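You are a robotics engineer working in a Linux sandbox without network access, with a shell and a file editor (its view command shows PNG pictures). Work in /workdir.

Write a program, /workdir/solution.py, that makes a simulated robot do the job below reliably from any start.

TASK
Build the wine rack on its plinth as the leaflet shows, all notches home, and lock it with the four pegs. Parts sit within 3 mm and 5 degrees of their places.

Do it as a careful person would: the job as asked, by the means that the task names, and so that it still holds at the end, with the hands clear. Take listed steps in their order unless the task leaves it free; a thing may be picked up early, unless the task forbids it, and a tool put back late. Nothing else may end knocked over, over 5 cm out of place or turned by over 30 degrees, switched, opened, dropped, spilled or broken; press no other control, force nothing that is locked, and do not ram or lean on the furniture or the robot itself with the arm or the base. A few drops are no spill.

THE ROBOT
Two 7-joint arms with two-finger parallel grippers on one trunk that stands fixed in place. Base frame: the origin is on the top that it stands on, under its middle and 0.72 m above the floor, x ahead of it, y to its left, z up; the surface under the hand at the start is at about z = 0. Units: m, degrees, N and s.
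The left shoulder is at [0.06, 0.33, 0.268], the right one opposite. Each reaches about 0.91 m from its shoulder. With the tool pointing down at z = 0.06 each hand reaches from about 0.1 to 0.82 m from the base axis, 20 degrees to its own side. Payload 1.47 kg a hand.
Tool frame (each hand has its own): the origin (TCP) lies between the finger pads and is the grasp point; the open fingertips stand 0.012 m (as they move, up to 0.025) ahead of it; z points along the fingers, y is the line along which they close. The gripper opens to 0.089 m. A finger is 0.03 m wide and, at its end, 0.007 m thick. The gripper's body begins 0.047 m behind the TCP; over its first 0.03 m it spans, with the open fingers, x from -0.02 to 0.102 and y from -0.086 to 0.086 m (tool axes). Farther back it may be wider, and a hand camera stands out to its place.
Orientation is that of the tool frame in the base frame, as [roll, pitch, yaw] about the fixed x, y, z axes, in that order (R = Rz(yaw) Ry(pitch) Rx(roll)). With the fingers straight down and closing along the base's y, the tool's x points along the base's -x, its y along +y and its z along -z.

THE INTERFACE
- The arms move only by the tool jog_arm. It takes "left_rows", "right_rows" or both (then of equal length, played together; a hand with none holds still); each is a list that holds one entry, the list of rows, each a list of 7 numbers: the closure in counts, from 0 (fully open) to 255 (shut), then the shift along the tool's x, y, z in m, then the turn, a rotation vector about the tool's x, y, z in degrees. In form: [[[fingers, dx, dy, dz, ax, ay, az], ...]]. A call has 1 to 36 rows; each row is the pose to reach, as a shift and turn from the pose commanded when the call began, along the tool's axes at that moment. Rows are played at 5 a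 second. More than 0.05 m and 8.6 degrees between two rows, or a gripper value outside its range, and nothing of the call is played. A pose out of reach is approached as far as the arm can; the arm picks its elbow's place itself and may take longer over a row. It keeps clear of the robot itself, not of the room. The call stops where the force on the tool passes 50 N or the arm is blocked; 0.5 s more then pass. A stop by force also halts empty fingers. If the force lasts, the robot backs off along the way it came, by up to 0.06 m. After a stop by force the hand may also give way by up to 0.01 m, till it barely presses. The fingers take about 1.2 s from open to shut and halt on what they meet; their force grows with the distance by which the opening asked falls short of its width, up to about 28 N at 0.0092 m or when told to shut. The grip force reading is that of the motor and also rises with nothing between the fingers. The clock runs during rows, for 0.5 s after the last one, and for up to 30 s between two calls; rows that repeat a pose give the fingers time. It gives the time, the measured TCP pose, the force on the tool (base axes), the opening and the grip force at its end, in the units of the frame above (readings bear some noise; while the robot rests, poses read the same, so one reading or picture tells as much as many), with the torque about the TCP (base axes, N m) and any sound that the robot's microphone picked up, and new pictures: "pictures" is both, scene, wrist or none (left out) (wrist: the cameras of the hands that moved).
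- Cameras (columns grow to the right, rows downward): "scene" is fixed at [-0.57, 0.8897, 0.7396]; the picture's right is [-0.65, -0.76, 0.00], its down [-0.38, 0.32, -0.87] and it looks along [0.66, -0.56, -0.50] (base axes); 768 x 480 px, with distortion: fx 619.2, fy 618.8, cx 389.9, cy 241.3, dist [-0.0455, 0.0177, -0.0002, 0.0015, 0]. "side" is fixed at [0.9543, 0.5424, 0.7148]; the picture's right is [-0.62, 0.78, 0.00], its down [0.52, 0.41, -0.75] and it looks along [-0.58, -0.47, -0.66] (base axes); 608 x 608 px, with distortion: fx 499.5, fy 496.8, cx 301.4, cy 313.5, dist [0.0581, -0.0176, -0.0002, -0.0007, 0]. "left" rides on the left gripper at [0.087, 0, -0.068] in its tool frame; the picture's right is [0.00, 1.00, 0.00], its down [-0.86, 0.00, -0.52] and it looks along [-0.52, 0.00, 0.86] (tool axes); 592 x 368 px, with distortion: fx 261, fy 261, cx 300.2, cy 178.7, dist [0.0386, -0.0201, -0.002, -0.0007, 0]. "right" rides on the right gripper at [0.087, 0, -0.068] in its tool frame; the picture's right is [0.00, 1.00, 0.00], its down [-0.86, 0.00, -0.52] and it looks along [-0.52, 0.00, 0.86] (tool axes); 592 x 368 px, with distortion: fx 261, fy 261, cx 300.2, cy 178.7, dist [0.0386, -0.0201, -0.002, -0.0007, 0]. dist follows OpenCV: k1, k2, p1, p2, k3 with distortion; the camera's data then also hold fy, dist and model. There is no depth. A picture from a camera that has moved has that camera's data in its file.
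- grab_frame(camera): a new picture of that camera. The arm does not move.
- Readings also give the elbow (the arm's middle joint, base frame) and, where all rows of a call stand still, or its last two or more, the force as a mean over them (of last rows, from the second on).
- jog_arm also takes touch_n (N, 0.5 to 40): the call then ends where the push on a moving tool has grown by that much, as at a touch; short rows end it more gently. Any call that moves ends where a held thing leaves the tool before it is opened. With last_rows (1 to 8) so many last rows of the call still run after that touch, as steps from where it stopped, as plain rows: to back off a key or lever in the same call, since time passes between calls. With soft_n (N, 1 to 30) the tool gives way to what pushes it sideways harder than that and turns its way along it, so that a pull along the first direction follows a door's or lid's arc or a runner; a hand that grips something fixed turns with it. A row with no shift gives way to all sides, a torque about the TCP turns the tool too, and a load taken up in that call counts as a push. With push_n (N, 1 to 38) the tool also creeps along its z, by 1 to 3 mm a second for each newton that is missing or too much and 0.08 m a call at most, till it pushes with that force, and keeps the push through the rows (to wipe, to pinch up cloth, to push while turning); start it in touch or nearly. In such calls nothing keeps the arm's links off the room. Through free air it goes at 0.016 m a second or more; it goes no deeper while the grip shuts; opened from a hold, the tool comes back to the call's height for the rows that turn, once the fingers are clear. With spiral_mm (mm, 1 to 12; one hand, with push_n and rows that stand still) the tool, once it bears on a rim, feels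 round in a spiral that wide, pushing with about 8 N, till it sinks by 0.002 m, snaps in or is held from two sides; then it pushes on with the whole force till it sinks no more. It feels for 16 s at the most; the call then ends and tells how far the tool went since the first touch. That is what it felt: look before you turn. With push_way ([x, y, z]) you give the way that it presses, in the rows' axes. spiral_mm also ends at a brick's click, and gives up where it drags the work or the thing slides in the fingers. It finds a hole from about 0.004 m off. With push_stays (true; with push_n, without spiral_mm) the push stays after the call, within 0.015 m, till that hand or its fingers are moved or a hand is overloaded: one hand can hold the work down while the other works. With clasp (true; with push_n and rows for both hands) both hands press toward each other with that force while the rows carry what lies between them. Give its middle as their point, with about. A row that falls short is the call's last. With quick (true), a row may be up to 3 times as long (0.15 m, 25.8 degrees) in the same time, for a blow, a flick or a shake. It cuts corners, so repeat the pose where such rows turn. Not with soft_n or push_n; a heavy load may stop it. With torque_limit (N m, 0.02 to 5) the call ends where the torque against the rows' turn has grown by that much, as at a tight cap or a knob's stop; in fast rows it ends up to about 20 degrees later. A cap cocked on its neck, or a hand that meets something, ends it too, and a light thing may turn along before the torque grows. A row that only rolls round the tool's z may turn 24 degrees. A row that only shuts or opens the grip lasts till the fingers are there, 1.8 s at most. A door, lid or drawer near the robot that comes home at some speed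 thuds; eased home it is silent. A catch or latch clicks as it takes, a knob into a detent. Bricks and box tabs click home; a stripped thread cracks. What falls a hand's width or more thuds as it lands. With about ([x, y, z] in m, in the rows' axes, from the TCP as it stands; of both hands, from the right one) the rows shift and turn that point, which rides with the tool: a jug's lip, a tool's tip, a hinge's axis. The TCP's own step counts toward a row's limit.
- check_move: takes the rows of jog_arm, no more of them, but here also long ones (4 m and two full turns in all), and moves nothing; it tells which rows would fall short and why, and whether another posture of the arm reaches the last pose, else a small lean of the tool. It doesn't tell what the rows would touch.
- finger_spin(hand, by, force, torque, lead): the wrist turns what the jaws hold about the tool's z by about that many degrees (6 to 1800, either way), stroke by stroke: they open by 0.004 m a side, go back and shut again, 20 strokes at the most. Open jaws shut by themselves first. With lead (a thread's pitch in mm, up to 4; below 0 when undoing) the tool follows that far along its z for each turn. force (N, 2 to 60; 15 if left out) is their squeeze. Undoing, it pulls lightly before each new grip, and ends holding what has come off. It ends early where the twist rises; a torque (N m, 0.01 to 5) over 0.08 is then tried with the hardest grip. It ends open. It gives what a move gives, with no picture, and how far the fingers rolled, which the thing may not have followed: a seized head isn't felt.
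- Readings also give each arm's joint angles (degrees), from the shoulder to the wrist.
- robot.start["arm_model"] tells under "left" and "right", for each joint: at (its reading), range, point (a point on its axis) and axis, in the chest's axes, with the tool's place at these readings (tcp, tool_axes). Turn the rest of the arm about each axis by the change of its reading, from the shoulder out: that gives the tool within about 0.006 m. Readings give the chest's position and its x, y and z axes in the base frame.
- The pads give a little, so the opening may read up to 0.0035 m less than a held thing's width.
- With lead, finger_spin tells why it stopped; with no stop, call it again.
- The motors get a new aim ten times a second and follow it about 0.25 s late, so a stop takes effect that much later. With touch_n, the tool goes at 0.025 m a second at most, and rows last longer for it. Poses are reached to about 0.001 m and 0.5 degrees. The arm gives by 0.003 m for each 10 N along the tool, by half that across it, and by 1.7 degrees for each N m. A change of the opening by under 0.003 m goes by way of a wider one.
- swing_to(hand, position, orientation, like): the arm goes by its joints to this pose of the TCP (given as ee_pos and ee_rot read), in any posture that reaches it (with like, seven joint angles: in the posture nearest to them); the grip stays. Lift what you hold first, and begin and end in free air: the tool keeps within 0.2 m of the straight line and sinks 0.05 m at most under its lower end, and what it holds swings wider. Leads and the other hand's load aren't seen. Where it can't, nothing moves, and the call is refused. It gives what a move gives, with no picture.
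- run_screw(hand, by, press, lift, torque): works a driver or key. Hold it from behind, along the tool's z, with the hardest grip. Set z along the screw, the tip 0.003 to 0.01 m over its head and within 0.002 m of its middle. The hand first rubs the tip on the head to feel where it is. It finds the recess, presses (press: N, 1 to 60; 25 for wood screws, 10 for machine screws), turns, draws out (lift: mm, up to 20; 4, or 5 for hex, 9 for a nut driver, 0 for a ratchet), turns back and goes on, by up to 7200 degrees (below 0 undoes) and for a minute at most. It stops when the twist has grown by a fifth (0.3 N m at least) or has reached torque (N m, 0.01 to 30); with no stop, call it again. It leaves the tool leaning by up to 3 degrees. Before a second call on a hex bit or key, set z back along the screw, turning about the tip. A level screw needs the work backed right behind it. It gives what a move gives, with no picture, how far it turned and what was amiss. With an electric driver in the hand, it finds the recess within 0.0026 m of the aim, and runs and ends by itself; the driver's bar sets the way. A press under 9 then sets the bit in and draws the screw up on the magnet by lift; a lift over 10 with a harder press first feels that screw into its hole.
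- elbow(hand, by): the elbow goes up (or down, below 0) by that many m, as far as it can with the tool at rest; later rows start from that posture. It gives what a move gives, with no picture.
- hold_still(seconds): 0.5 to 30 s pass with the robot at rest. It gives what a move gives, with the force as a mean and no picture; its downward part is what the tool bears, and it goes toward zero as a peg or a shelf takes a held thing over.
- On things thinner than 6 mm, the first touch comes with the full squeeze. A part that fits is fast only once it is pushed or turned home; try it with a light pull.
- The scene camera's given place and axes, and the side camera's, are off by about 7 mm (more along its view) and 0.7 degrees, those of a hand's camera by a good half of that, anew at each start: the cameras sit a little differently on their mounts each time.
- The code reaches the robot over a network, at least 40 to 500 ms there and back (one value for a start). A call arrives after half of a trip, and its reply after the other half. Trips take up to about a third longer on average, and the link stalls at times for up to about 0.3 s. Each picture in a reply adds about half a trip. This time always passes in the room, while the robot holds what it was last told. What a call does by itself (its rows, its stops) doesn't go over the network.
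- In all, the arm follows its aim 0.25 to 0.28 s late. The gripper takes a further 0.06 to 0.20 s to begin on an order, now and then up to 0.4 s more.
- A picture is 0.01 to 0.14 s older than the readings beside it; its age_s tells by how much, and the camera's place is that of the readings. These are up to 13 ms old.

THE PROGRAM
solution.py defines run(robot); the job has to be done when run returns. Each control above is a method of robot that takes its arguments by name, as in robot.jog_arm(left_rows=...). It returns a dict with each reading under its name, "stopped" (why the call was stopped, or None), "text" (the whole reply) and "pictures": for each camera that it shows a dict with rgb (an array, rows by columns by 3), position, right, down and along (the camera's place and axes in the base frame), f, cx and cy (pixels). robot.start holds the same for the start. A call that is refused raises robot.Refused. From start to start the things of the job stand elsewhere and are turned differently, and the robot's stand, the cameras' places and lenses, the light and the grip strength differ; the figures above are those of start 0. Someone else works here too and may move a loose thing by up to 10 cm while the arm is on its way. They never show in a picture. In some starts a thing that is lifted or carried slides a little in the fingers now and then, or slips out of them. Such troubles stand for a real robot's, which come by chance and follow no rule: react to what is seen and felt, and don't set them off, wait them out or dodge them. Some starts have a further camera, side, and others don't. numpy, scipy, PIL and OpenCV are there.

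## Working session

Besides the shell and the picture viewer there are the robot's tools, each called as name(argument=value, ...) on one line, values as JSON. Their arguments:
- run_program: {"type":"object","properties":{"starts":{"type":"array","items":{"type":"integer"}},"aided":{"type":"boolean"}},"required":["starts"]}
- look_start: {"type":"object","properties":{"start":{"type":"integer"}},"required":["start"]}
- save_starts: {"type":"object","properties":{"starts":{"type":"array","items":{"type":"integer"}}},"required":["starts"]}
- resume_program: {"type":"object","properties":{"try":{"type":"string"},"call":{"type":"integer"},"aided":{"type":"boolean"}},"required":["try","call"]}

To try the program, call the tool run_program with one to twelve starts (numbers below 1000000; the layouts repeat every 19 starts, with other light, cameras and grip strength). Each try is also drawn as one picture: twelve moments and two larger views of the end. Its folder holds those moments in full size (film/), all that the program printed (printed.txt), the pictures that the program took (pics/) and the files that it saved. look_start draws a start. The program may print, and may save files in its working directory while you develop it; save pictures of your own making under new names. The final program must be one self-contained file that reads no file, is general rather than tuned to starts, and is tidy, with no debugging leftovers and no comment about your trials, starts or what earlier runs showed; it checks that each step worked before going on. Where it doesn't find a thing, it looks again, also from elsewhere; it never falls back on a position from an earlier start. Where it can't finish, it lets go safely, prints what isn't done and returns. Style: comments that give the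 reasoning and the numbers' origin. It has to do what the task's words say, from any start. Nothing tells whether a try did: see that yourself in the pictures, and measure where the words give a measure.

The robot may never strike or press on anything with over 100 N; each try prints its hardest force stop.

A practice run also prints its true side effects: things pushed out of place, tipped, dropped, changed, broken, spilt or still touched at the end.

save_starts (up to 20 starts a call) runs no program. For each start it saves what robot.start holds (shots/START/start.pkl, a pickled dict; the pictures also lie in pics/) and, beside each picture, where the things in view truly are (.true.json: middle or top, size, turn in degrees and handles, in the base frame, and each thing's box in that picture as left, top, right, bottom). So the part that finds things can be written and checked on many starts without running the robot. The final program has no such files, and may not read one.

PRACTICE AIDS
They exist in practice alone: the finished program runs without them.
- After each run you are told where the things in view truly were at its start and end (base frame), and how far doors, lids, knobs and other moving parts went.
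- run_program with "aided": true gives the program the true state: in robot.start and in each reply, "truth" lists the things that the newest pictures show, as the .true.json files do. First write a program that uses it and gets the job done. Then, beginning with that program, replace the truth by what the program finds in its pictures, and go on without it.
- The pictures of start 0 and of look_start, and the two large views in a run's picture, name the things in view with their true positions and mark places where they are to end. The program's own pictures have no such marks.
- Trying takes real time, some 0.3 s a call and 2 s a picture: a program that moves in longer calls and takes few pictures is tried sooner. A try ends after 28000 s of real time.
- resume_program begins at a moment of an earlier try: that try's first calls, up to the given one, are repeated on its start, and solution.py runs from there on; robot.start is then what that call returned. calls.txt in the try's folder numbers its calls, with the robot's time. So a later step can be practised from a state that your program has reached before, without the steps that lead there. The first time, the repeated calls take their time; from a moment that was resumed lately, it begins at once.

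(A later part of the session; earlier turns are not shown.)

```bash
cd /workdir; cat src/70_plan.py
```

```text
# ---------------------------------------------------------------- how to take a thing and where to put it

# `before` and `after` are the tool's pose in the thing's frame before and after the fingers have shut: a thing that
# is gripped askew turns into line with the pads. `gap` is the opening to come with, `width` that on the thing.
Grip = collections.namedtuple("Grip", "cost before after gap width")
Pick = collections.namedtuple("Pick", "hand body grip approach back lift rise")
Put = collections.namedtuple("Put", "target postures gap")

PAD = 0.015  # half a finger's width
# How high over a part's lower side the fingertips stay: over the table, and for a runner over its 7 mm groove.
TIP_HEIGHT = {RAIL: 0.005, RUNNER: 0.010, BAR: 0.007, PANEL: 0.073}


def top_at(shape, x):
    return shape.boxes[abs(shape.boxes[:, 0].mean(1) - x) <= np.ptp(shape.boxes[:, 0], axis=1) / 2, 2, 1].max()


@functools.lru_cache(None)
def board_grips(shape, raised):
    """Grips from above on a standing part, the best first.

    Pitch, along the part, lengthens the reach for nothing. Roll does so too, but tips the part toward the hand,
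    for which there is little room between the lugs of a holder (`raised`)."""
    places = {0: 0, 0.0445: 1.5, 0.0891: 3, 0.125: 7} if shape is RAIL else {0: 0, 0.016: 0.7, 0.032: 2, 0.048: 6}
    rolls = (0,) if shape is PANEL else (0, 6, 12) if raised else (0, 10, 18, 26, 34)
    grips = []
    for x, roll, pitch, flip, gap in itertools.product(
            {s * x for x in places for s in (-1, 1)}, {s * r for r in rolls for s in (-1, 1)},
            (0, 12, 24, 36, 48, -12, -24, -36), (0, 180), (0.030, 0.023, 0.019)):
        top, opening = top_at(shape, x), gap + 0.02 * abs(sind(roll))
        tips = max(TIP_HEIGHT[shape], top - 0.033, 0.003 + (opening / 2 + 0.007) * abs(sind(roll))) + PAD * abs(sind(pitch))
        if top - tips < 0.011:
            continue
        pivot = flat(x, 0, (top + tips) / 2, flip)
        hold = shift(z=(tips - top) / 2) @ DOWN @ turn(Y, pitch) @ shift(z=-tip_ahead(THICK))
        cost = places[abs(x)] + (abs(pitch) / 18) ** 1.5 + (pitch < 0) + abs(roll) / 3 + ((0.030 - gap) / 0.006) ** 2
        grips.append(Grip(cost + 0.15 / (top - tips) * 0.2, pivot @ turn(X, roll) @ hold, pivot @ hold, opening, THICK))
    return sorted(grips, key=lambda grip: grip.cost)


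@functools.lru_cache(None)
def odd_grips(shape):
    """Grips for when the usual ones find no room: on a part that leans or lies, or beside the partition."""
    half, height, grips = shape.high[0], shape.high[2], []
    lug = half - (RAIL_SPAN if shape is RAIL else SIDE_SPAN) - NOTCH_WIDTH / 2

    def add(cost, point, inward, closing, width, spare, depth, pitches, aside=0.0, rolls=(0,)):
        """The fingers come `inward` at a point of the surface, till their lowest corner is at `depth`."""
        frame = pose(point, np.c_[np.cross(closing, inward), closing, inward]) @ shift(z=depth / 2)
        for pitch, roll, flip in itertools.product(pitches, rolls, (0, 180)):
            hold = shift(aside, 0, depth / 2 - PAD * abs(sind(pitch))) @ turn(Y, pitch) @ flat(0, 0, -tip_ahead(width), flip)
            grips.append(Grip(cost + abs(pitch) / 12 + abs(roll) / 4 + 0.05 / depth, frame @ turn(X, roll) @ hold, frame @ hold,
                              width + spare + 0.014 * abs(sind(roll)), width))

    for end, face in itertools.product((-1, 1), repeat=2):
        edge, inward = height * (face > 0), -face * Z
        for x in end * np.array((0, 0.0445, 0.0891, 0.132, 0.164) if shape is RAIL else (0, 0.022, 0.044, 0.078))[int(end < 0):]:
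            top, lever = top_at(shape, x), 60 * abs(x)
            for depth, spare in itertools.product((0.026, 0.016, 0.009), (0.014, 0.006)):  # across the thickness
                add(12 + lever + 0.03 / spare, (x, 0, top * (face > 0)), inward, Y, THICK, spare, depth, (0, 20, -20, 40, -40))
            if shape is not PANEL and abs(x) < half - 0.035:  # across the height; a pad's edges meet a scallop 3 mm up
                top += 0.003 * (top < height)
                for spare in (0.016, 0.008):
                    add(18 + abs(lever - 3) + 0.03 / spare, (x, face * THICK / 2, top / 2), -face * Y, Z, top, spare, 0.011,
                        (0, 15, -15, 30, -30), rolls=(0, 15, -15))
        for depth in (0.026, 0.012):  # across the thickness, from an end
            add(24, (end * half, 0, height / 2 + face * max(height / 2 - 0.02, 0)), -end * X, Y, THICK, 0.01, depth, (0, 30, -30))
        if shape.distance(np.array([end * (half - lug - 0.005), 0, edge]) + 0.005 * inward) > 0:
            # A finger goes into a notch, and the two pinch the lug between that and the part's end.
            x = end * (half - lug / 2)
            for aside, pitch in itertools.product((0, 0.011, -0.011), (0, 15, -15, 30, -30)):
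                add(26 + 200 * abs(aside), (x, 0, edge), inward, X, lug, 0.0055, 0.0088 + 0.006 * abs(sind(pitch)), [pitch], aside)
            for side, pitch in itertools.product((-1, 1), (0, 18, -10)):
                add(28, (x, side * THICK / 2, edge), -side * Y, face * side * -X, lug, 0.0055, 0.0105, [pitch],
                    0.0062 + 0.01 * max(sind(pitch), 0))
    return grips


def peg_grips(peg):
    """Grips across a peg's head.

    The lowest corner of the pads goes up to 6.5 mm below the head's middle, which is 9 mm over the table, and the
    head into the middle of the pads' width at that height. For the sake of reach or room the pads may close askew,
    on the head's two rims. That is firm enough to carry the peg to a better place."""
    axis, head = peg.pose[:3, 2], apply(peg.pose, 0.006 * Z)
    lying, heading, to_peg = axis[2] < 0.6, math.degrees(math.atan2(axis[1], axis[0])), inverse(peg.pose)
    grips = []
    for yaw, roll in itertools.product(range(0, 360, 12), (0, 7, -7, 13, -13) if lying else (0, 12, -12, 24, -24)):
        frame = flat(*head, heading + yaw) @ turn(X, roll) @ DOWN
        skew = abs(math.degrees(math.asin(frame[:3, 1] @ axis)))
        if skew > (50 if lying else 6):
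            continue
        for pitch, gap in itertools.product((0, 12, 24, 36, 48, -12, -24), (0.034, 0.027)):
            deepest = min(0.0065, 0.007 - lying * (gap / 2 + 0.007) * abs(sind(roll)))
            for depth in (deepest, deepest - 0.0025):
                if depth > 0.002:
                    inward = min(depth / math.tan(2 * math.radians(max(abs(pitch), 1))), PAD)
                    side = np.sign(pitch)
                    tool = frame @ shift(-side * inward, 0, depth) @ turn(Y, pitch) @ shift(side * PAD, 0, -tip_ahead(0.018))
                    cost = (abs(pitch) / 15) ** 1.5 + abs(roll) / 7 + (skew > 6) * (9 + skew / 6) + 2 * (gap < 0.03)
                    grips.append(Grip(cost + 0.02 / depth - 3, to_peg @ tool, to_peg @ tool, gap, 2 * PEG_RADIUS))
    return grips


def odd_peg_grips(peg):
    """Grips with any bit of the pads' ends, to fetch a peg that has rolled against something: on the head's rims,
    on the shaft, or on the head's two faces, over the shaft. The pads' lowest corner stays 2 mm over the table."""
    axis, to_peg, grips = peg.pose[:3, 2], inverse(peg.pose), []
    heading = math.degrees(math.atan2(axis[1], axis[0]))
    holds = ((0.006, 0, 2 * PEG_RADIUS, 0, 46), (-0.02, 0, 0.007, 0, 46), (-0.033, 0, 0.007, 0, 46), (0.007, 0.0065, PEG_HEAD, 59, 90))
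    for (along, over, width, least, most), yaw in itertools.product(holds, range(0, 360, 15)):
        frame, tip = flat(*apply(peg.pose, along * Z) + over * Z, heading + yaw) @ DOWN, tip_ahead(width)
        if least <= abs(math.degrees(math.asin(frame[:3, 1] @ axis))) <= most:
            for pitch, aside in itertools.product((0, 15, 30, 42, 54, -15, -24, -32), (0, 0.006, -0.006, 0.013, -0.013)):
                tool = frame @ turn(Y, pitch) @ shift(aside)
                depth = min((apply(tool, [-PAD * X, PAD * X])[:, 2].min() - 0.002) / cosd(pitch), 0.002 if over else 0.006)
                tool = to_peg @ tool @ shift(z=depth - tip)
                if depth > 0.0008 and (along > 0 or head_beside_pads(tool) > 0.012):
                    grips.append(Grip(abs(pitch) / 15 + 300 * abs(aside) + 0.008 / depth, tool, tool, width + 0.01, width))
    return grips


def head_beside_pads(hold):
    """How far the middle of a peg's head lies beyond the edges of the pads, for the tool's pose in the peg's frame."""
    x, _, z = apply(inverse(hold), 0.006 * Z)
    return max(abs(x) - PAD, z - tip_ahead(0.018))


def grips_for(body):
    """The usual grips for a thing as it lies or stands, the best first."""
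    grips = peg_grips(body) if body.shape is PEG else board_grips(body.shape, body.pose[2, 3] > 0.0045)
    if body.shape is RUNNER or tumbled(body):
        grips = [grip for grip in grips + odd_grips(body.shape) if body.pose[2, :3] @ grip.before[:3, 2] < -0.3]
    return sorted(grips, key=lambda grip: grip.cost)


def by_lug(shape, in_hand):
    """Whether the fingers close along a part rather than across it."""
    return shape is not PEG and abs(in_hand[1, 0]) > 0.7


def firm(shape, hold):
    """Whether a hold (the tool's pose in the thing's frame) will do for building in, and not just for carrying."""
    if shape is PEG:
        return abs(hold[2, 1]) < sind(8) and head_beside_pads(hold) < 0.003
    # From farther out, the arm's half degree moves a rail's far notch by over 2 mm. A lug bears only the lightest part.
    return from_above(shape, hold) and abs(hold[0, 3]) < 0.11 and (shape is RUNNER or abs(hold[1, 1]) > 0.7)


def from_above(shape, hold):
    """Whether the hand is over a thing when that is put down as it should rest."""
    return (laid(shape, stance(shape), inverse(hold)) @ hold)[2, 2] < -0.55


def tumbled(body):
    """Whether a part does something other than stand on the table or in a holder."""
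    return body.shape in LAYERS and (body.pose[2, 2] < cosd(6) or body.pose[2, 3] > 0.014)


# `slot` is a part's pose in the plinth's frame. It first meets its seat `entry` above that and is let go at `release`.
Place = collections.namedtuple("Place", "number layer shape slot entry release")


def rack_places():
    """All places in the leaflet's order. Each joint takes up the depth of two notches."""
    places, z = [], GROOVE_FLOOR
    for layer, shape in enumerate(LAYERS):
        slots = [flat(0, s * SIDE_SPAN, z, 0) if shape is RAIL else flat(s * RAIL_SPAN, 0, z, 90) for s in (-1, 1)]
        places += [(layer, shape, slot, 2 * NOTCH_DEPTH if layer else PLINTH_TOP - z, 0.0) for slot in slots]
        z += shape.high[2] - 2 * NOTCH_DEPTH
    # A peg is let go 16 mm short of home, when it is through the bar and the pads are still clear of that.
    places += [(len(LAYERS), PEG, slot @ shift(s * SIDE_SPAN, 0, BAR.high[2]), PEG_SHAFT, 0.016) for slot in slots for s in (-1, 1)]
    return [Place(number, *place) for number, place in enumerate(places)]


PLACES = rack_places()
PEG_TURNS = np.array([turn(Z, angle) for angle in range(0, 360, 3)])
HOVER = 0.028  # over the first touch: the room kept on the way, and a little more


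def stance(shape):
    """How a thing rests on the table: a part stands, a peg lies on the rim of its head and on its tip."""
    return shift(z=0.0089) @ turn(Y, 82.5) if shape is PEG else np.eye(4)


class Planner(Watcher):
    """Finds grips and postures for taking a thing and putting it somewhere."""

    def __init__(self, robot):
        super().__init__(robot)
        self.caught = {}  # parts that held on when lifted, and the end by which they did

    def snug(self, hand, tools, gap, near=None, skip=()):
        """Postures for tool poses close to things, or None if the arm doesn't reach or the hand doesn't fit.

        All balls are grown by about a quarter, which leaves 1 mm at the pads and 14 mm at the arm."""
        balls, arm = hand_balls(gap), self.arms[hand]
        wrists = apply_all(tools, -arm.length * Z[None])[:, 0]
        if np.linalg.norm(wrists - arm.shoulder, axis=1).max() > 0.72:  # 0.645 of arm and 0.076 of the wrist's crank
            return None
        centres, radii = apply_all(tools, balls[:, :3]), balls[:, 3] * 1.27
        if self.gaps(centres, radii, skip).min() < 0 or between_balls(centres, radii, self.barred).min() < 0:
            return None
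        for first in sorted(arm.postures(tools[0]), key=lambda q: abs(q[4]) if near is None else abs(q - near).sum())[:2]:
            postures = self.line_postures(hand, tools, first)
            if postures is None or any(h == hand and abs(postures - q).max(1).min() < 12 for h, q in self.shunned):
                continue
            if self.clearance(hand, postures, gap, skip=skip, grow=1.27).min() >= 0:
                return postures
        return None

    def plan_pick(self, hand, body, grip):
        """Comes in along the fingers, and lifts till the thing is clear of its neighbours."""
        at, load = body.pose @ grip.before, (body, inverse(grip.after))
        if self.snug(hand, [at], grip.gap) is None:
            return None
        for back in (0.075, 0.11, 0.15):
            approach = self.snug(hand, [at @ shift(z=-d) for d in np.linspace(0, back, round(back / 0.018) + 1)], grip.gap)
            if approach is None:
                return None
            if self.clearance(hand, approach[-1], grip.gap)[0] > 0.02:
                break
        else:
            return None
        outline = apply(body.pose, body.shape.balls[:, :3])
        tops = [apply(b.pose, box_corners(b.shape.boxes))[..., 2].max() for b in self.bodies
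                if b is not body and b.base is None and b.shape in KIT and b.shape is not LEAFLET and b.distance(outline).min() < 0.05]
        height = max([0.02] + tops) + 0.035 - outline[:, 2].min()
        around = [body] + [b for b in self.all(BLOCK) if body.shape is PEG]  # a peg may stand in a hole of the block
        inward = unit((self.arms[hand].shoulder - at[:3, 3]) * (1, 1, 0))
        for rise in (height * Z, height * Z + 0.02 * inward, height * Z - 0.02 * inward, 0.6 * height * Z,
                     0.01 * Z - back * at[:3, 2]):
            tools = [shift(*(rise * share)) @ at for share in np.linspace(0, 1, 6)]
            lift = self.snug(hand, tools[1:], grip.width, approach[0], [body])
            if lift is None:
                continue
            carried = self.gaps(apply_all([t @ load[1] for t in tools[1:]], body.shape.balls[:, :3]), body.shape.balls[:, 3], around)
            if carried.min() > -0.003 and self.clearance(hand, lift[-1], grip.width, load)[0] > 0.015:
                return Pick(hand, body, grip, approach[::-1], back, lift, rise)
        return None

    def plan_put(self, hand, load, target, above, near=None):
        """Comes straight down from `above`, opens and leaves along the fingers."""
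        body, in_hand = load
        at, lug = target @ inverse(in_hand), by_lug(body.shape, in_hand)
        width = 0.018 if lug or body.shape is PEG else THICK
        down = self.snug(hand, [shift(z=z) @ at for z in (0, above / 2, above)], width, near, [body])
        if down is None or self.clearance(hand, down[-1], width, load)[0] < 0.008:
            return None
        for gap in (width + 0.006,) if lug else (width + 0.016, width + 0.008):
            away = self.snug(hand, [at @ shift(z=-d) for d in (0, 0.03, 0.06)], gap, down[0], [body])
            if away is not None:
                return Put(target, np.vstack([down[::-1], away]), gap)
        return None

    def puts(self, hand, load, targets, above):
        """The puts at several places, or turns of one, those with the least contorted arm first."""
        options = [(self.arms[hand].posture(shift(z=above) @ target @ inverse(load[1])), target) for target in targets]
        options = sorted((option for option in options if option[0] is not None), key=lambda option: strain(option[0]))
        return filter(None, (self.plan_put(hand, load, target, above) for _, target in options))

    def best_put(self, hand, load, targets, above):
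        return next(self.puts(hand, load, targets, above), None)

    def picks(self, bodies, grips_of=grips_for):
        """All ways to take one of some things, the best grips first. With under 5 mm to spare, a grip costs more."""
        options = []
        for body in bodies:
            grips = grips_of(body)
            balls = np.array([hand_balls(grip.gap) for grip in grips])
            balls, tools = balls[:, balls[0, :, 3] < 0.008], body.pose @ [grip.before for grip in grips]  # the fingers
            centres = balls[..., :3] @ tools[:, :3, :3].transpose(0, 2, 1) + tools[:, None, :3, 3]
            for grip, room in zip(grips, self.gaps(centres, balls[0, :, 3], (body, self.bench))):
                cost = grip.cost + 1500 * max(0.005 - room, 0)
                if body in self.caught:  # pulled from anywhere but over the catch, it would only tilt and jam harder
                    cost += 200 * abs(grip.after[0, 3] - apply(inverse(body.pose), self.caught[body])[0])
                options += [(hand, body, grip._replace(cost=cost)) for hand in HANDS if room > 0]
        return sorted(options, key=lambda option: option[2].cost)

    def plan_move(self, bodies, targets, above):
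        """The easiest pick of one of the things with which one of the targets can be reached, or None."""
        puts, found, worst = {}, [], np.inf
        for hand, body, grip in self.picks([body for body in bodies if body not in self.caught]):
            if grip.cost > worst or len(found) > 7:
                break
            key = hand, grip.after.round(4).tobytes()
            pick = puts.get(key, True) and firm(body.shape, grip.after) and self.plan_pick(hand, body, grip)
            if pick and key not in puts:
                puts[key] = self.best_put(hand, (body, inverse(grip.after)), targets, above)
            if pick and puts[key]:
                found.append((grip.cost + strain(pick.approach[-1]) + strain(puts[key].postures[0]), pick))
                worst = min(worst, found[-1][0] - 0.5)
        return min(found, key=lambda item: item[0])[1] if found else None

    def spots(self, body, near):
        """Free places on the table for a thing to wait, the handiest first. Each is a list of its turns there."""
        grid = apply(self.bench.pose, [(x, y, 0) for x in np.arange(-0.6, 0.61, 0.04) for y in np.arange(-0.32, 0.33, 0.04)])
        reach = np.array([np.linalg.norm((grid - arm.shoulder)[:, :2], axis=1) for arm in self.arms.values()])
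        awkward = np.maximum(abs(reach - 0.46) - 0.14, 0)  # from 0.32 to 0.60 m a hand can take any turn
        merit = awkward.min(0) + 0.3 * awkward.max(0) + 0.05 * np.linalg.norm(grid - near, axis=1)
        from_rack = self.plinth.distance(grid + 0.01 * Z)
        merit += np.maximum(0.16 - from_rack, 0)  # the finished rack is as tall as the hand and wrist are long
        if body.shape is PEG:  # it may roll in a circle 0.13 m wide, and no hand can get it from beside the partition
            merit += np.maximum(abs(apply(inverse(self.bench.pose), grid))[:, :2] - (0.5, 0.2), 0).sum(1) * 2
        balls, taken = body.shape.balls, []
        for point in grid[np.argsort(merit)]:
            if all(np.linalg.norm(point - other_point) > 0.06 for other_point in taken):
                turns = [flat(*point[:2], 0, yaw) @ stance(body.shape) for yaw in range(0, 360, 30)]
                centres = apply_all(turns, balls[:, :3])
                free = self.gaps(centres, balls[:, 3], (body, self.bench)) > 0.03
                free &= between_balls(centres, balls[:, 3], self.barred) > 0.05
                free &= (abs(apply(inverse(self.bench.pose), centres)[..., :2]) < (0.61, 0.35)).all((1, 2))
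                if free.any():
                    taken.append(point)
                    yield [where for where, ok in zip(turns, free) if ok]

    def plan_wait(self, body, holds, useful):
        """One of some holds (hand, pose in it), a pose on the table that passes the test `useful`, and the put there."""
        for turns in itertools.islice(self.spots(body, body.middle), 25):
            tests = 0
            for where in turns:
                for hand, in_hand in holds:
                    put = self.plan_put(hand, (body, in_hand), laid(body.shape, where, in_hand), 0.06)
                    if put and strain(put.postures[0]) < 2.5:
                        if useful(where):
                            return hand, in_hand, where, put
                        tests += 1
                        break
                if tests > 2:
                    break
        return None

    def plan_handover(self, hand, load):
        """Where in the air the other hand can take a part from this one by a usual grip, or None.

        Gives the postures with which this hand then backs off, the other's grip, and its postures on the way in."""
        body, taker, hold = load[0], other(hand), inverse(load[1])
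        giving, taking = hand_balls(0.04), hand_balls(0.03)
        giving, options = np.c_[apply(hold, giving[:, :3]), giving[:, 3]], []
        for grip in board_grips(body.shape, False):
            if grip.gap == 0.03 and firm(body.shape, grip.after):
                centres = apply_all([grip.after @ shift(z=-d) for d in (0, 0.04)], taking[:, :3])
                tips, rest = (between_balls(centres[:, part], taking[part, 3], giving).min() for part in (taking[:, 3] < 0.01, taking[:, 3] >= 0.01))
                if tips > 0.015 and rest > 0.035:
                    options.append((grip.cost - 100 * min(rest, 0.07), grip))
        # Low down and off the rack, so that nothing comes to harm should the part fall.
        points = np.array(list(itertools.product((0.3, 0.38, 0.46, 0.54), (0, 0.1, -0.1, 0.2, -0.2), (0.1, 0.17, 0.25, 0.33, 0.42))))
        points = points[(abs(apply(inverse(self.bench.pose), points)[:, :2]) < (0.55, 0.3)).all(1)]
        merit = points[:, 2] + 0.3 * abs(points[:, 1]) + np.maximum(0.15 - self.plinth.distance(points * (1, 1, 0)), 0)
        for point in points[np.argsort(merit)]:
            for _, grip in sorted(options, key=lambda option: option[0])[:6]:
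                tilts = [turn(X, tilt) for tilt in range(0, 360, 15)]
                tilt = min(tilts, key=lambda t: max((t @ hold)[2, 2], (t @ grip.after)[2, 2]))  # both hands point down
                for yaw in range(0, 360, 30):
                    where = flat(*point, yaw) @ tilt @ shift(*-(hold + grip.after)[:3, 3] / 2)
                    out = self.snug(hand, [where @ hold @ shift(z=-d) for d in (0, 0.045, 0.09)], 0.04, skip=[body])
                    if out is None or strain(out[0]) > 2 or self.clearance(hand, out[0], 0.04, load)[0] < 0.025:
                        continue
                    back = self.snug(taker, [where @ grip.after @ shift(z=-d) for d in (0, 0.045, 0.09)], grip.gap, skip=[body])
                    if back is None or strain(back[0]) > 2 or self.clearance(taker, back, grip.gap, skip=[body]).min() < 0.025:
                        continue
                    (mine, radii, on_arm), (theirs, _, _) = self.balls(hand, out, 0.04), self.balls(taker, back, 0.04)
                    pairs = ((mine, theirs[0]), (theirs, mine[0]))
                    if all(between_balls(a[:, :on_arm], radii[:on_arm], np.c_[b, radii]).min() > 0.05 for a, b in pairs):
                        return out, grip, back[::-1]
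        return None


def laid(shape, where, in_hand):
    """The pose in which a thing is let go to rest at `where`: 2 mm higher, or as much as keeps the pads off the table.

    A peg may be turned about its axis at will, so that turn is taken with which it falls least from an upright hand."""
    if shape is not PEG:
        return shift(z=0.002) @ where
    targets = where @ PEG_TURNS
    tools = targets @ inverse(in_hand)
    lowest = apply_all(tools, box_corners(finger_boxes(0.034)[:2]).reshape(-1, 3))[..., 2].min(1)
    falls = np.maximum(0.003 - lowest, 0.002)
    best = np.argmin(falls + 0.03 * tools[:, 2, 2])
    return shift(z=min(falls[best], 0.015)) @ targets[best]


def strain(q):
    """How awkward a posture is: elbow stretched or folded, forearm rolled, wrist straight, last joint near its end."""
    return max(45 - q[3], q[3] - 150, 0) / 10 + abs(q[4]) / 90 + max(35 - abs(q[5]), 0) / 15 + max(abs(q[6]) - 140, 0) / 20
```

```bash
cd /workdir; cat src/80_work.py
```

```text
# ---------------------------------------------------------------- taking and putting

IN_PADS = play(4, 0.3, 4, 0.4, 3, 0.4)  # in the tool's axes: a thing may slide and turn between the pads, no more
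BY_LUG = play(2, 1, 4, 4, 2, 2)  # a part that is held by a lug droops by some degrees, as the pads give
SHIFTED = play(1, 1, 0.4, 0.1, 0.1, 0.3)  # the plinth, which is loose
HOME = 0.002  # a part counts as home within this; on a notch's edge it stands 10 mm higher


class Worker(Planner):
    """Takes things and puts them down or into the rack, checking each step."""

    def __init__(self, robot):
        super().__init__(robot)
        self.built = {}  # number of a place: the body in it

    def sagged(self, hand):
        """Poses to which a part in a hand may have slid down or swung between the pads."""
        if not self.held[hand] or self.held[hand][0].shape is PEG:
            return []
        body, pads = self.held[hand][0], self.tool(hand) @ shift(z=0.015)
        down, across = unit(-pads[2, :3] * (1, 0, 1)), self.held[hand][1][:3, 1]
        return [pads @ shift(*(down * way)) @ turn(across, angle) @ inverse(pads) @ body.pose
                for angle in (0, 5, -5, 11, -11, 18, -18) for way in (0, 0.007, 0.014, 0.021, 0.028)][1:]

    def grasp(self, hand, body, grip, weights):
        """Comes in on a thing in stages, looking at it before each, and shuts the fingers on it."""
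        self.views, giver = [], other(hand)
        for distances, options in (((0.05,), {"pace": 0.015}), ((0.018, 0), {"pace": 0.005, "touch_n": 5})):
            self.look(hand)
            if self.measure(body, self.views, weights, 9, self.sagged(giver)) is False:
                raise Trouble("the %s is not where it was" % body)
            if self.held[giver]:
                self.held[giver] = body, inverse(self.tool(giver)) @ body.pose
            at = body.pose @ grip.before
            stopped = self.creep(hand, at, -at[:3, 2], distances, **options)
        self.note("  down", stopped, inverse(at) @ self.tool(hand), self.force(hand))
        if apart(at, self.tool(hand))[0] > 0.003:
            if "force" in (stopped or ""):  # the other hand, or this one the other way round, would fare no better
                self.shunned += [(h, q) for h in HANDS for a in (0, 180) for q in self.arms[h].postures(at @ turn(Z, a))]
            raise Trouble("the fingers did not get to the %s: %s" % (body, stopped))
        self.step(hand, gap=0, rest=1)
        miss = untwist(inverse(at) @ self.tool(hand))
        self.note("  shut", self.gap(hand), self.last[hand + "_grip_force"], twist(miss), self.force(hand))
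        if abs(self.gap(hand) - grip.width) > 0.005:
            self.step(hand, gap=grip.gap, rest=1)
            raise Trouble("the fingers did not shut on the %s" % body)
        # The pads bring the thing into their middle plane; within that plane it stays where it was.
        self.held[hand], self.views = (body, inverse(grip.after @ twist(miss * (1, 0, 1, 0, 1, 0)))), []

    def ready(self, hand, gap):
        """Gives an empty hand an opening, where there is room for that."""
        self.withdraw(hand)
        if abs(self.gap(hand) - gap) > 0.002:
            self.step(hand, gap=gap)

    def take(self, pick):
        hand, body, grip = pick[:3]
        self.note("take", hand, body, grip.cost, grip.before, grip.gap, body.pose)
        self.ready(hand, grip.gap)
        self.go(hand, pick.approach[0], then=[*pick.approach, *pick.lift])
        try:
            self.grasp(hand, body, grip, resting(body))
        except Trouble:
            self.shunned.append((hand, pick.approach[-1]))
            if "out of reach" not in self.last["text"]:  # else the hand has only stopped short
                self.lose(body)
            raise
        self.lift(pick)

    def hand_over(self, hand, out, grip, approach):
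        """Holds a part out, has the other hand take it, and backs off."""
        body, taker = self.held[hand][0], other(hand)
        self.note("hand over", hand, out[0], approach[0], grip.after)
        self.ready(taker, grip.gap)
        self.go(hand, out[0], then=out)
        self.go(taker, approach[0], yields=False)
        try:
            self.grasp(taker, body, grip, play(4, 4, 4, 4, 3, 3))
        except Trouble:
            self.shunned.append((taker, approach[0]))
            self.line(taker, self.arms[taker].forward(approach[0])[0], pace=0.015)
            raise
        self.held[hand] = None
        self.step(hand, gap=self.gap(hand) + 0.008, rest=1)
        self.note("  given", self.force(hand), self.force(taker), self.torque(taker))
        self.step(hand, shift(z=-0.09), pace=0.015)

    def lift(self, pick):
        """Lifts by feel. No part weighs over 2 N, so more pull or a strong torque means that it is caught on something.

        It is then put back, to be pulled off from right over the catch. A notch that sits on a holder's lug takes 14 N."""
        hand, body, start = pick.hand, pick.body, self.tool(pick.hand)
        freeing = self.caught.pop(body, None) is not None
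        for rise in (0.012 * unit(pick.rise), pick.rise):
            stopped = self.line(hand, shift(*rise) @ start, pace=0.005, touch_n=22 if freeing else 7)
            tipping = self.torque(hand) @ body.pose[:3, 1]
            self.note("  lift", stopped, self.gap(hand), self.force(hand), tipping)
            if not freeing and abs(tipping) > 0.35 or stopped not in (None, "out of reach"):
                break
        else:
            return
        self.line(hand, start, pace=0.005, touch_n=25)
        self.release(hand, pick.grip.gap)
        self.lose(body)
        self.caught[body] = apply(body.pose, np.sign(tipping) * body.shape.high[0] * X)
        raise Trouble("the %s is caught on something" % body)

    def align(self, hand, place, slot, watched):
        """Measures the held thing and its seat in the same pictures, so that the cameras' errors drop out."""
        body, in_hand = self.held[hand]
        views = [self.look(other(hand))] if watched else []
        views.append(self.look(hand))
        if self.measure(self.plinth, views, SHIFTED) is False:
            self.lose(self.plinth)
            raise Trouble("the rack is not where it was")
        if watched or body.shape is not PEG:  # a peg's own hand sees too little of it
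            weights, guesses = about(BY_LUG if by_lug(body.shape, in_hand) else IN_PADS, in_hand), self.sagged(hand)
            self.measure(body, views[:1], weights, 12, guesses)
            if not self.measure(body, views, weights, 5) and body.shape is not PEG:  # the fingers may hide most of a peg
                if not self.measure(body, views, weights, 9, guesses):
                    raise Trouble("the %s is not seen in the hand" % body.shape.name)
            self.held[hand] = body, inverse(views[-1].tool) @ body.pose
            self.note("  in hand", in_hand, self.held[hand][1])
        return self.seat(place, slot, views)

    def seat(self, place, slot, views):
        """Where a thing has to go: the plinth's groove, the notches of the two parts under it, or a bar's hole."""
        seat = self.plinth.pose @ slot
        offsets = []
        for number in [p.number for p in PLACES if p.layer == place.layer - 1]:
            part = self.built[number]
            planned = part.pose
            span = RAIL_SPAN if part.shape is RAIL else SIDE_SPAN
            notch = min(((s * span, 0, part.shape.high[2]) for s in (-1, 1)), key=lambda n: np.linalg.norm(apply(planned, n) - seat[:3, 3]))
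            if place.shape is not PEG or np.linalg.norm(apply(planned, notch) - seat[:3, 3]) < 0.03:
                self.measure(part, views, SEATED, 4)
                offsets.append([apply(inverse(seat) @ where, notch) for where in (planned, part.pose)])
                part.pose = planned
        if not offsets:
            return seat
        planned, found = np.moveaxis(offsets, 1, 0)
        yaw = math.degrees(np.ptp(planned[:, 0]) and np.diff(found[:, 1])[0] / np.diff(planned[:, 0])[0])
        return seat @ flat(*(found - planned).mean(0), yaw)

    def release(self, hand, gap, leave=True):
        body, in_hand = self.held[hand]
        body.pose, self.held[hand], self.views = self.tool(hand) @ in_hand, None, []
        self.step(hand, gap=gap, rest=1)
        if leave:
            self.step(hand, shift(z=-0.06), pace=0.015)

    def height(self, hand, seat):
        return (self.tool(hand) @ self.held[hand][1])[2, 3] - seat[2, 3]

    def log(self, tag, hand, seat, *more):
        self.note("  " + tag, inverse(seat) @ self.tool(hand) @ self.held[hand][1], self.force(hand), self.torque(hand), *more)

    def sink(self, hand, seat):
        """Lowers what the hand holds till it bears on something. Returns whether it is then home."""
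        way = self.tool(hand)[:3, :3].T @ Z * -(self.height(hand, seat) + 0.005)
        stopped = self.step(hand, pose(way), pace=0.002, touch_n=7)
        self.log("sink", hand, seat, bool(stopped))
        return self.height(hand, seat) < HOME

    def wiggle(self, hand, seat, radius):
        """Pushes down lightly and moves the thing about in a small loop, till the notches' lead-ins take it."""
        to_tool = inverse(self.tool(hand))
        centre = shift(z=self.height(hand, seat)) @ seat @ inverse(self.held[hand][1])
        loop = [shift(radius * cosd(a), radius * sind(a)) for a in range(0, 361, 45)] + [np.eye(4)] * 3
        stopped = self.jog(hand, [untwist(to_tool @ move @ centre) for move in loop], push_n=4, push_way=(-to_tool[:3, 2]).tolist())
        self.log("wiggle", hand, seat, stopped)

    def insert(self, hand, place, seat):
        """Lowers what the hand holds onto its seat and feels about there. Returns whether it went home.

        A peg's tip finds its hole from 1.5 mm off. Dragged over the bar it would stick and swing the peg between
        the pads, so it is lifted from try to try, first to the two sides toward which it can swing."""
        at, over = seat @ inverse(self.held[hand][1]), place.entry - place.release
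        self.creep(hand, at, Z, over + np.array([0.014, 0.007, 0.002]), pace=0.006)
        self.log("creep", hand, seat)
        for attempt, angle in enumerate((90, 270, 30, 210, 150, 330)[:6 if place.shape is PEG else 2]):
            if self.sink(hand, seat):
                return True
            if place.shape is PEG and self.height(hand, seat) > over - 0.003:
                aside = apply(turn(Z, angle), 0.0022 * unit(at[:3, 1] * (1, 1, 0)))
                self.creep(hand, shift(*aside) @ at, Z, over + np.array([0.005, 0.002]), pace=0.006)
            else:
                self.wiggle(hand, seat, 0.0018 if attempt else 0.001)
        return self.sink(hand, seat)

    def watching(self, hand, place, put):
        """Up to four postures from which the other hand can watch a put: a part's two ends, or a peg's shaft."""
        body, in_hand = self.held[hand]
        end = 0 if body.shape is PEG else body.shape.high[0] - 0.02
        points = apply(put.target, [(x, 0, place.entry + 0.02 if end else -0.01) for x in (-end, end)])
        return itertools.islice(self.lookouts(hand, points, (put.target @ inverse(in_hand))[:3, 1], put.postures), 4)

    def stand_by(self, hand, place, put):
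        """Takes the other hand to where it watches a put. Returns whether it got there."""
        for q in self.watching(hand, place, put):
            with contextlib.suppress(Blocked):
                self.go(other(hand), q, yields=False)
                return True
        return False

    def fit_in(self, hand, place, put):
        body = self.held[hand][0]
        slot = inverse(self.plinth.pose) @ put.target
        self.note("fit", hand, place.shape.name, slot, put.postures[0])
        self.go(hand, put.postures[0], then=put.postures)
        watched = self.stand_by(hand, place, put)
        self.note("  watched", watched, self.joints(other(hand)))
        with self.attempt(hand, put.postures[0]):
            for _ in range(3):
                seat = self.align(hand, place, slot, watched)
                if self.insert(hand, place, seat):
                    break
                self.slide(hand, (place.entry - place.release + HOVER - self.height(hand, seat)) * Z, pace=0.008)
            else:
                raise Trouble("the %s does not go in" % body.shape.name)
        self.release(hand, put.gap, leave=body.shape is not PEG)
        body.base, body.on_base = self.plinth, shift(z=-place.release) @ slot
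        self.built[place.number] = body
        if body.shape is not PEG or not self.press(hand, body):
            views = [self.look(h) for h in HANDS if watched or h == hand]
            self.measure(self.plinth, views, SHIFTED)
            self.check(place.number, views)

    def press(self, hand, peg):
        """Pushes a peg home with the lower edge of the shut fingers, 3 mm past the middle of its head.

        They aim 6 mm too deep, which gives 5 to 10 N. Returns whether the head stopped them at the right height."""
        tool = self.tool(hand)
        edge = np.array([-math.copysign(PAD, tool[2, 0]), 0, tip_ahead(0)])
        over = apply(peg.pose, PEG_HEAD * Z) + 0.003 * tool[:3, 2] * (1, 1, 0)
        at = pose(over - tool[:3, :3] @ edge, tool[:3, :3])
        clear = at[2, 3] - tool[2, 3] + 0.022  # over the head, should it have stayed where it was let go
        self.slide(hand, clear * Z, pace=0.01)
        self.line(hand, shift(z=0.022) @ at, gap=0, pace=0.002, rest=2)
        self.line(hand, shift(z=-0.006) @ at, pace=0.002, touch_n=10)
        self.note("  press", inverse(at) @ self.tool(hand), (self.tool(hand) - at)[2, 3], self.force(hand))
        home = abs(self.tool(hand)[2, 3] - at[2, 3]) < HOME + 0.0005
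        self.slide(hand, 0.02 * Z, pace=0.01)
        self.step(hand, shift(z=-0.05), gap=0.03, pace=0.015)
        return home

    def check(self, number, views):
        """Makes sure that a built part is home at both ends. If it isn't, it counts as loose again."""
        body = self.built[number]
        planned = body.pose
        seen = self.measure(body, views, play(2, 2, 8, 2, 3, 1), 12)
        ends = apply(inverse(planned) @ body.pose, np.outer((-1, 1), body.shape.high * X))
        if seen and abs(ends[:, 2]).max() < HOME + 0.0005:
            body.pose = planned
            return
        body.base, body.pose = None, body.pose
        del self.built[number]
        if not seen:
            self.lose(body)
        raise Trouble("the %s is not home" % body)

    def set_down(self, hand, where, put):
        """Lowers what the hand holds to rest at `where`, by feel, and looks at how it came to rest."""
        body = self.held[hand][0]
        self.note("set down", hand, body.shape.name, put.target)
        self.go(hand, put.postures[0], then=put.postures)
        at = put.target @ inverse(self.held[hand][1])
        stopped = self.creep(hand, at, Z, (0.02, -0.002), pace=0.004, touch_n=3)
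        self.log("down", hand, put.target, stopped)
        self.release(hand, put.gap)
        body.pose = where
        if self.measure(body, [self.look(hand)], resting(body), 12) is False:
            self.lose(body)
            raise Trouble("the %s is not where it was put" % body)
```

```bash
cd /workdir; cat src/85_build.py src/90_run.py; cat dev/x_common.py dev/x_build.py dev/x_inject.py dev/x_multi.py
```

```text
# ---------------------------------------------------------------- the job

class Builder(Worker):
    """Works through the leaflet one step at a time, each chosen from how things stand."""

    def __init__(self, robot):
        super().__init__(robot)
        self.peg_spots = []  # where a peg can still be taken when the rack stands

    def open_places(self):
        """The empty places of the lowest layer that has any."""
        empty = [place for place in PLACES if place.number not in self.built]
        return [place for place in empty if place.layer == empty[0].layer]

    def loose(self, shape):
        return [body for body in self.lying_about() if body.shape is shape and body.base is None]

    def targets(self, places):
        """The poses in which a part may be let go at some places, and from how high it comes."""
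        turns = range(0, 360, 30) if places[0].shape is PEG else (0, 180)
        poses = [shift(z=p.release) @ self.plinth.pose @ p.slot @ turn(Z, a) for p in places for a in turns]
        return poses, places[0].entry - places[0].release + HOVER

    @contextlib.contextmanager
    def finished(self):
        """Plans in the room as it will be when only the pegs are left."""
        bodies = self.bodies
        self.bodies = [b for b in bodies if b.shape not in LAYERS]
        self.bodies += [Body(p.shape, self.plinth.pose @ p.slot, self.plinth) for p in PLACES if p.shape is not PEG]
        try:
            yield
        finally:
            self.bodies = bodies

    def test_of_spots(self, shape):
        """A test of whether a thing that waits at some pose can be brought from there to its place."""
        places = [p for p in PLACES if p.shape is shape and p.number not in self.built]
        targets = self.targets([p for p in places if p.layer == places[0].layer])
        room = self.finished if shape is PEG else contextlib.nullcontext
        body, grips, tried = Body(shape, stance(shape)), [], set()
        with room():
            for grip, hand in itertools.product(grips_for(body), HANDS):
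                key = hand, grip.after.round(4).tobytes()
                if firm(shape, grip.after) and key not in tried and len(grips) < 10:
                    if all(h != hand or apart(g.after, grip.after)[1] > 5 for h, g in grips):
                        tried.add(key)
                        grips += [(hand, grip)] * bool(self.best_put(hand, (body, inverse(grip.after)), *targets))

        def useful(where):
            body.pose = where
            with room():
                return any(self.plan_pick(hand, body, grip) for hand, grip in grips)
        return useful

    def plan_relay(self, bodies):
        """A pick with which one of the things can be put where it is easier to get, or None."""
        for body, grips_of in [(b, grips_for) for b in bodies] + [(b, odd_peg_grips) for b in bodies if b.shape is PEG]:
            picks = []
            for hand, _, grip in self.picks([body], grips_of):
                fit_for = body.shape is not PEG or from_above(PEG, grip.after)
                if fit_for and all(p.hand != hand or apart(p.grip.before, grip.before)[1] > 25 for p in picks):
                    picks += filter(None, [self.plan_pick(hand, body, grip)])
                    if len(picks) > 4:
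                        break
            holds = [(pick.hand, inverse(pick.grip.after)) for pick in picks]
            upright = [hold for hold in holds if from_above(body.shape, inverse(hold[1]))]
            upright.sort(key=lambda hold: round(laid(body.shape, stance(body.shape), hold[1])[2, 3] / 0.004))
            wait = upright and self.plan_wait(body, upright, self.test_of_spots(body.shape))
            for pick, (hand, in_hand) in zip(picks, holds):
                if in_hand is wait[1] if wait else body.shape is not PEG and self.plan_handover(hand, (body, in_hand)):
                    return pick
        return None

    def walled_in(self):
        """The pegs that the finished rack would keep the hands from."""
        pegs = []
        with self.finished():
            for peg in self.loose(PEG):
                if not any(apart(peg.pose, spot)[0] < 0.003 for spot in self.peg_spots):
                    if any(self.plan_pick(*option) for option in self.picks([peg]) if firm(PEG, option[2].after)):
                        self.peg_spots.append(peg.pose)
                    else:
                        pegs.append(peg)
        return pegs

    def deliver(self, hand):
        """Builds in what a hand holds or, if that can't be done now or with this grip, puts it down."""
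        (body, in_hand), places = self.held[hand], self.open_places()
        if body.shape is places[0].shape and firm(body.shape, inverse(in_hand)):
            puts = itertools.islice(self.puts(hand, self.held[hand], *self.targets(places)), 10)
            options = [(min(places, key=lambda p: apart(self.plinth.pose @ p.slot, put.target)[0]), put) for put in puts]
            watched = (option for option in options if any(True for _ in self.watching(hand, *option)))
            if options:
                return self.fit_in(hand, *next(watched, options[0]))
        upright = [(hand, in_hand)] * int(from_above(body.shape, inverse(in_hand)))
        wait = upright and self.plan_wait(body, upright, self.test_of_spots(body.shape))
        handover = not wait and body.shape is not PEG and self.plan_handover(hand, self.held[hand])
        if handover:
            return self.hand_over(hand, *handover)
        wait = wait or self.plan_wait(body, [(hand, in_hand)], lambda where: True)
        if wait is None:
            self.shunned = []
            raise Trouble("no place to put the %s down" % body.shape.name)
        return self.set_down(hand, *wait[2:])

    def in_the_way(self):
        """The loose things that have tumbled, and so may bear on others, or that lie on the plinth or the rack."""
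        local = {body: apply(inverse(self.plinth.pose) @ body.pose, body.shape.balls[:, :3])
                 for shape in dict.fromkeys((*LAYERS, PEG)) for body in self.loose(shape)}
        return [body for body, points in local.items() if tumbled(body) or (abs(points[:, :2]) < PLINTH.high[:2]).all(1).any()]

    def advance(self):
        """Does the next thing that needs doing."""
        if self.lost:
            return self.search()
        for hand in HANDS:
            if self.held[hand]:
                return self.deliver(hand)
        places = self.open_places()
        due, in_the_way = self.loose(places[0].shape), self.in_the_way()
        pick = self.plan_move([body for body in due if body in in_the_way], *self.targets(places))
        pick = pick or self.plan_relay(in_the_way) or places[0].shape is not PEG and self.plan_relay(self.walled_in())
        pick = pick or self.plan_move(due, *self.targets(places)) or self.plan_relay(due)
        if not pick:
            self.shunned = []
            raise Trouble("no way to bring a %s to its place" % places[0].shape.name)
        return self.take(pick)

    def build(self):
        """Goes on till all is built, or till one part has met with 10 setbacks or taken 30 steps.

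        A search in vain counts as four setbacks, since it has covered the whole bench three times."""
        most = steps = setbacks = 0
        while len(self.built) < len(PLACES):
            searching = bool(self.lost)
            try:
                self.advance()
            except Trouble as trouble:
                setbacks += 4 if searching else 1
                if setbacks >= 10:
                    raise
                print("Setback:", trouble)
            steps += 1
            if len(self.built) > most:
                most, steps, setbacks, self.shunned = len(self.built), 0, 0, []
            if steps >= 30:
                raise Trouble("no headway")

    def let_go(self, hand):
        """Puts down what a hand holds: on a free place if there is a way to one, else where it is, by feel."""
        wait = self.plan_wait(self.held[hand][0], [(hand, self.held[hand][1])], lambda where: True)
        if wait:
            with contextlib.suppress(Trouble):
                self.set_down(hand, *wait[2:])
        if self.held[hand]:
            self.slide(hand, -self.tool(hand)[2, 3] * Z, pace=0.012, touch_n=4)
            self.release(hand, self.gap(hand) + 0.01)

    def finish(self):
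        """Leaves both hands empty and well clear of the rack, and tells what isn't done."""
        self.shunned = []
        for hand in HANDS:
            with contextlib.suppress(Trouble):
                if self.held[hand]:
                    self.let_go(hand)
                if self.built:
                    self.retire(hand, np.c_[apply(self.plinth.pose, [(x, 0, 0.17) for x in (-0.08, 0.08)]), (0.2, 0.2)])
        missing = collections.Counter(place.shape.name for place in PLACES if place.number not in self.built)
        if missing:
            print("Not built in:", ", ".join("%d x %s" % (count, name) for name, count in missing.items()))
        else:
            print("The rack is built and pegged.")


def run(robot):
    builder = Builder(robot)
    try:
        builder.survey()
        builder.build()
    except Trouble as trouble:
        print("Stopped:", trouble)
    finally:
        builder.finish()

import pickle,time,os,traceback
def desc(T):
    e=Rotation.from_matrix(T[:3,:3]).as_euler('xyz',degrees=True); return '(%.1f %.1f %.1f | %.2f %.2f %.2f)'%(*T[:3,3]*1000,*e)
LOG=open('log.txt','w',buffering=1)
def fmt(x):
    if isinstance(x,np.ndarray): return desc(x) if x.shape==(4,4) else np.array2string(x,precision=4,suppress_small=True)
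    if isinstance(x,(float,np.floating)): return '%.3f'%x
    if isinstance(x,(tuple,list)): return '['+' '.join(fmt(a) for a in x)+']'
    return str(x)
class Counted:
    def __init__(s,r,n=0):
        s.r=r; s.n=n; s.Refused=r.Refused; s.start=dict(r.start)
    def __getattr__(s,name):
        if name.startswith('__'): raise AttributeError(name)
        f=getattr(s.r,name)
        def call(**kw):
            s.n+=1; return f(**kw)
        return call
def note(self,*w): LOG.write('%6.1f #%d %s\n'%(self.last['clock'],self.robot.n,' '.join(fmt(x) for x in w)))
Watcher.note=note
_trouble=Trouble.__init__
def _tinit(self,*a): LOG.write('       TROUBLE %s\n'%a); _trouble(self,*a)
Trouble.__init__=_tinit
os.makedirs('views',exist_ok=True)
_look=Watcher.look
def look(self,hand):
    v=_look(self,hand); v.n=self.robot.n; v.hand=hand
    d={k:x for k,x in v.__dict__.items() if k not in('camera','smooth','_cells','free')}; d['free']=cv2.imencode('.png',v.free)[1]
    c=v.camera; d['cam']=(c.error,c.table,c.mount); d['bodies']=[(b.shape.name,b.pose) for b in self.bodies if b.shape.colour]
    d['last']={k:x for k,x in self.last.items() if k not in('pictures','text','arm_model')}
    d['held']={h:x and (self.bodies.index(x[0]),x[1]) for h,x in self.held.items()}
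    pickle.dump(d,open('views/%03d.pkl'%v.n,'wb')); return v
Watcher.look=look
SHAPES={s.name:s for s in list(KIT)+[BENCH]}
class _P(pickle.Pickler):
    def __init__(s,f): super().__init__(f); s.objs=[]
    def persistent_id(s,o):
        if isinstance(o,Shape): return ('s',o.name)
        if isinstance(o,Place): return ('p',o.number)
        if isinstance(o,(Body,Camera)):
            if not any(o is x for x in s.objs): s.objs.append(o)
            return (type(o).__name__,[o is x for x in s.objs].index(True))
class _U(pickle.Unpickler):
    def __init__(s,f): super().__init__(f); s.objs={}
    def persistent_load(s,p):
        if p[0]=='s': return SHAPES[p[1]]
        if p[0]=='p': return PLACES[p[1]]
        c=globals()[p[0]]; return s.objs.setdefault(p[1],c.__new__(c))
SKIP=('robot','arms','arm_balls','fixed','barred','views','last')
def checkpoint(w):
    os.makedirs('cp',exist_ok=True)
    d={k:x for k,x in w.__dict__.items() if k not in SKIP}; d['last']={k:x for k,x in w.last.items() if k not in('pictures','arm_model')}
    with open('cp/%03d.pkl'%w.robot.n,'wb') as f:
        p=_P(f); p.dump(d); i=0
        while i<len(p.objs): p.dump(p.objs[i].__dict__); i+=1
    w.note('== checkpoint',len(w.built),'cpu',round(time.process_time()))
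def restore(w,path):
    with open(path,'rb') as f:
        u=_U(f); d=u.load(); i=0
        while i<len(u.objs): x=u.load(); u.objs[i].__dict__.update(x); i+=1
    w.__dict__.update(d); w.views=[]; return w
def begin(robot,resume):
    if resume:
        r=Counted(robot,resume[1]); r.start=dict(pickle.load(open('/workdir/runs/%s/start.pkl'%resume[0],'rb')))
    else: r=Counted(robot)
    pickle.dump({k:x for k,x in r.start.items() if k!='pictures'},open('start.pkl','wb'))
    w=Builder(r)
    if resume: restore(w,'/workdir/runs/%s/cp/%03d.pkl'%tuple(resume))
    else: w.survey()
    return w
RESUME=None
_advance=Builder.advance
def advance(self):
    checkpoint(self); return _advance(self)
Builder.advance=advance
def run(robot):
    w=begin(robot,RESUME)
    try: w.build()
    except Trouble as e: print('GAVE UP',e)
    checkpoint(w); w.finish()
    print(len(w.built),w.last['clock'],round(time.process_time()))

# drops the load at a random point of some carries
import random
CHANCE={'peg':0.45}
def let_fall(w,hand):
    w.note('## DROP',hand,w.held[hand][0].shape.name,w.tool(hand)@w.held[hand][1])
    print('DROP',w.held[hand][0].shape.name,(w.tool(hand)@w.held[hand][1])[:3,3].round(3))
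    g=w.gap(hand); w.step(hand,gap=g+0.012,rest=1); w.step(hand,gap=0,rest=1)
    if w.held[hand]:
        w.step(hand,gap=g+0.012,rest=1); w.step(hand,shift(z=-0.04)); w.step(hand,gap=0,rest=1)
_follow=Mover.follow
def follow(self,hand,way):
    rnd=self.__dict__.setdefault('rnd',random.Random(int(1e4*self.robot.start['left_ee_pos'][0])+self.robot.n))
    load=self.held[hand]
    if load and not self.__dict__.get('dropped')==len(self.built) and rnd.random()<CHANCE.get(load[0].shape.name,0.3):
        self.dropped=len(self.built)
        at=min(max(rnd.uniform(-0.25,1.15),0),1)*(len(way)-1); i=int(at)
        part=way[:i+1]+([way[i]+(way[i+1]-way[i])*(at-i)] if at>i else [])
        _follow(self,hand,part); let_fall(self,hand)
        way=[part[-1]]+way[i+1:]
    _follow(self,hand,way)
Mover.follow=follow
# someone has moved a thing: the belief is put elsewhere instead
_adv2=Builder.advance
def advance(self):
    rnd=self.__dict__.setdefault('rnd',random.Random(int(1e4*self.robot.start['left_ee_pos'][0])+self.robot.n))
    if not self.lost and not any(self.held.values()) and not self.__dict__.get('moved') and rnd.random()<0.08:
        for b in self.loose(self.open_places()[0].shape):
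            for _ in range(30):
                T=shift(rnd.uniform(-.07,.07),rnd.uniform(-.07,.07))@b.pose@turn(b.pose[2,:3],rnd.uniform(-20,20))
                if b.pose[2,3]<0.004 or b.shape is PEG:
                    if self.gaps(apply_all([T],b.shape.balls[:,:3]),b.shape.balls[:,3],(b,self.bench))[0]>0.01:
                        self.note('## MOVED',b,T); print('MOVED',b); b.pose=T; self.moved=True; break
            if self.__dict__.get('moved'): break
    return _adv2(self)
Builder.advance=advance
RESUMES=[('022_start35',69),('022_start36',76),('022_start48',112),('022_start47',556),('022_start34',512),('022_start37',67)]
UNTIL={'022_start35':2,'022_start36':1,'022_start48':3}
def which(robot):
    best=None
    for r,n in RESUMES:
        w=Builder.__new__(Builder); restore(w,'/workdir/runs/%s/cp/%03d.pkl'%(r,n))
        d=sum(np.linalg.norm(np.subtract(w.last[h+'_ee_pos'],robot.start[h+'_ee_pos'])) for h in HANDS)
        if best is None or d<best[0]: best=d,(r,n)
    print(best); return best[1]
_advance=Builder.advance
class Done(Exception): pass
def advance(self):
    checkpoint(self)
    if len(self.built)>=self.until: raise Done()
    return _advance(self)
Builder.advance=advance
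def wall(w):
    B=w.bench.pose
    for z in (0.5,0.28):
      for y in (0.1,0.0,0.2,-0.1):
        for roll in (90,-90,0,180):
            T=B@shift(0.60,y,z)@turn(Y,90)@turn(Z,roll)
            q=w.arms['left'].posture(T)
            if q is None or w.clearance('left',q)[0]<0.025: continue
            try: w.go('left',q)
            except Trouble: continue
            w.step('left',gap=0.0,rest=1); s=w.step('left',shift(z=0.12),pace=0.004,touch_n=2)
            print(z,s,apply(inverse(B)@w.tool('left'),(0,0,tip_ahead(0))),w.force('left')); w.step('left',shift(z=-0.06)); break
        else: continue
        break
def run(robot):
    R=which(robot); w=begin(robot,R); w.until=UNTIL.get(R[0],99)
    if R[0]=='022_start37': return wall(w)
    try: w.build()
    except Trouble as e: print('GAVE UP',e)
    except Done: return print('done so far')
    checkpoint(w); w.finish()
    print(len(w.built),w.last['clock'],round(time.process_time()))
```

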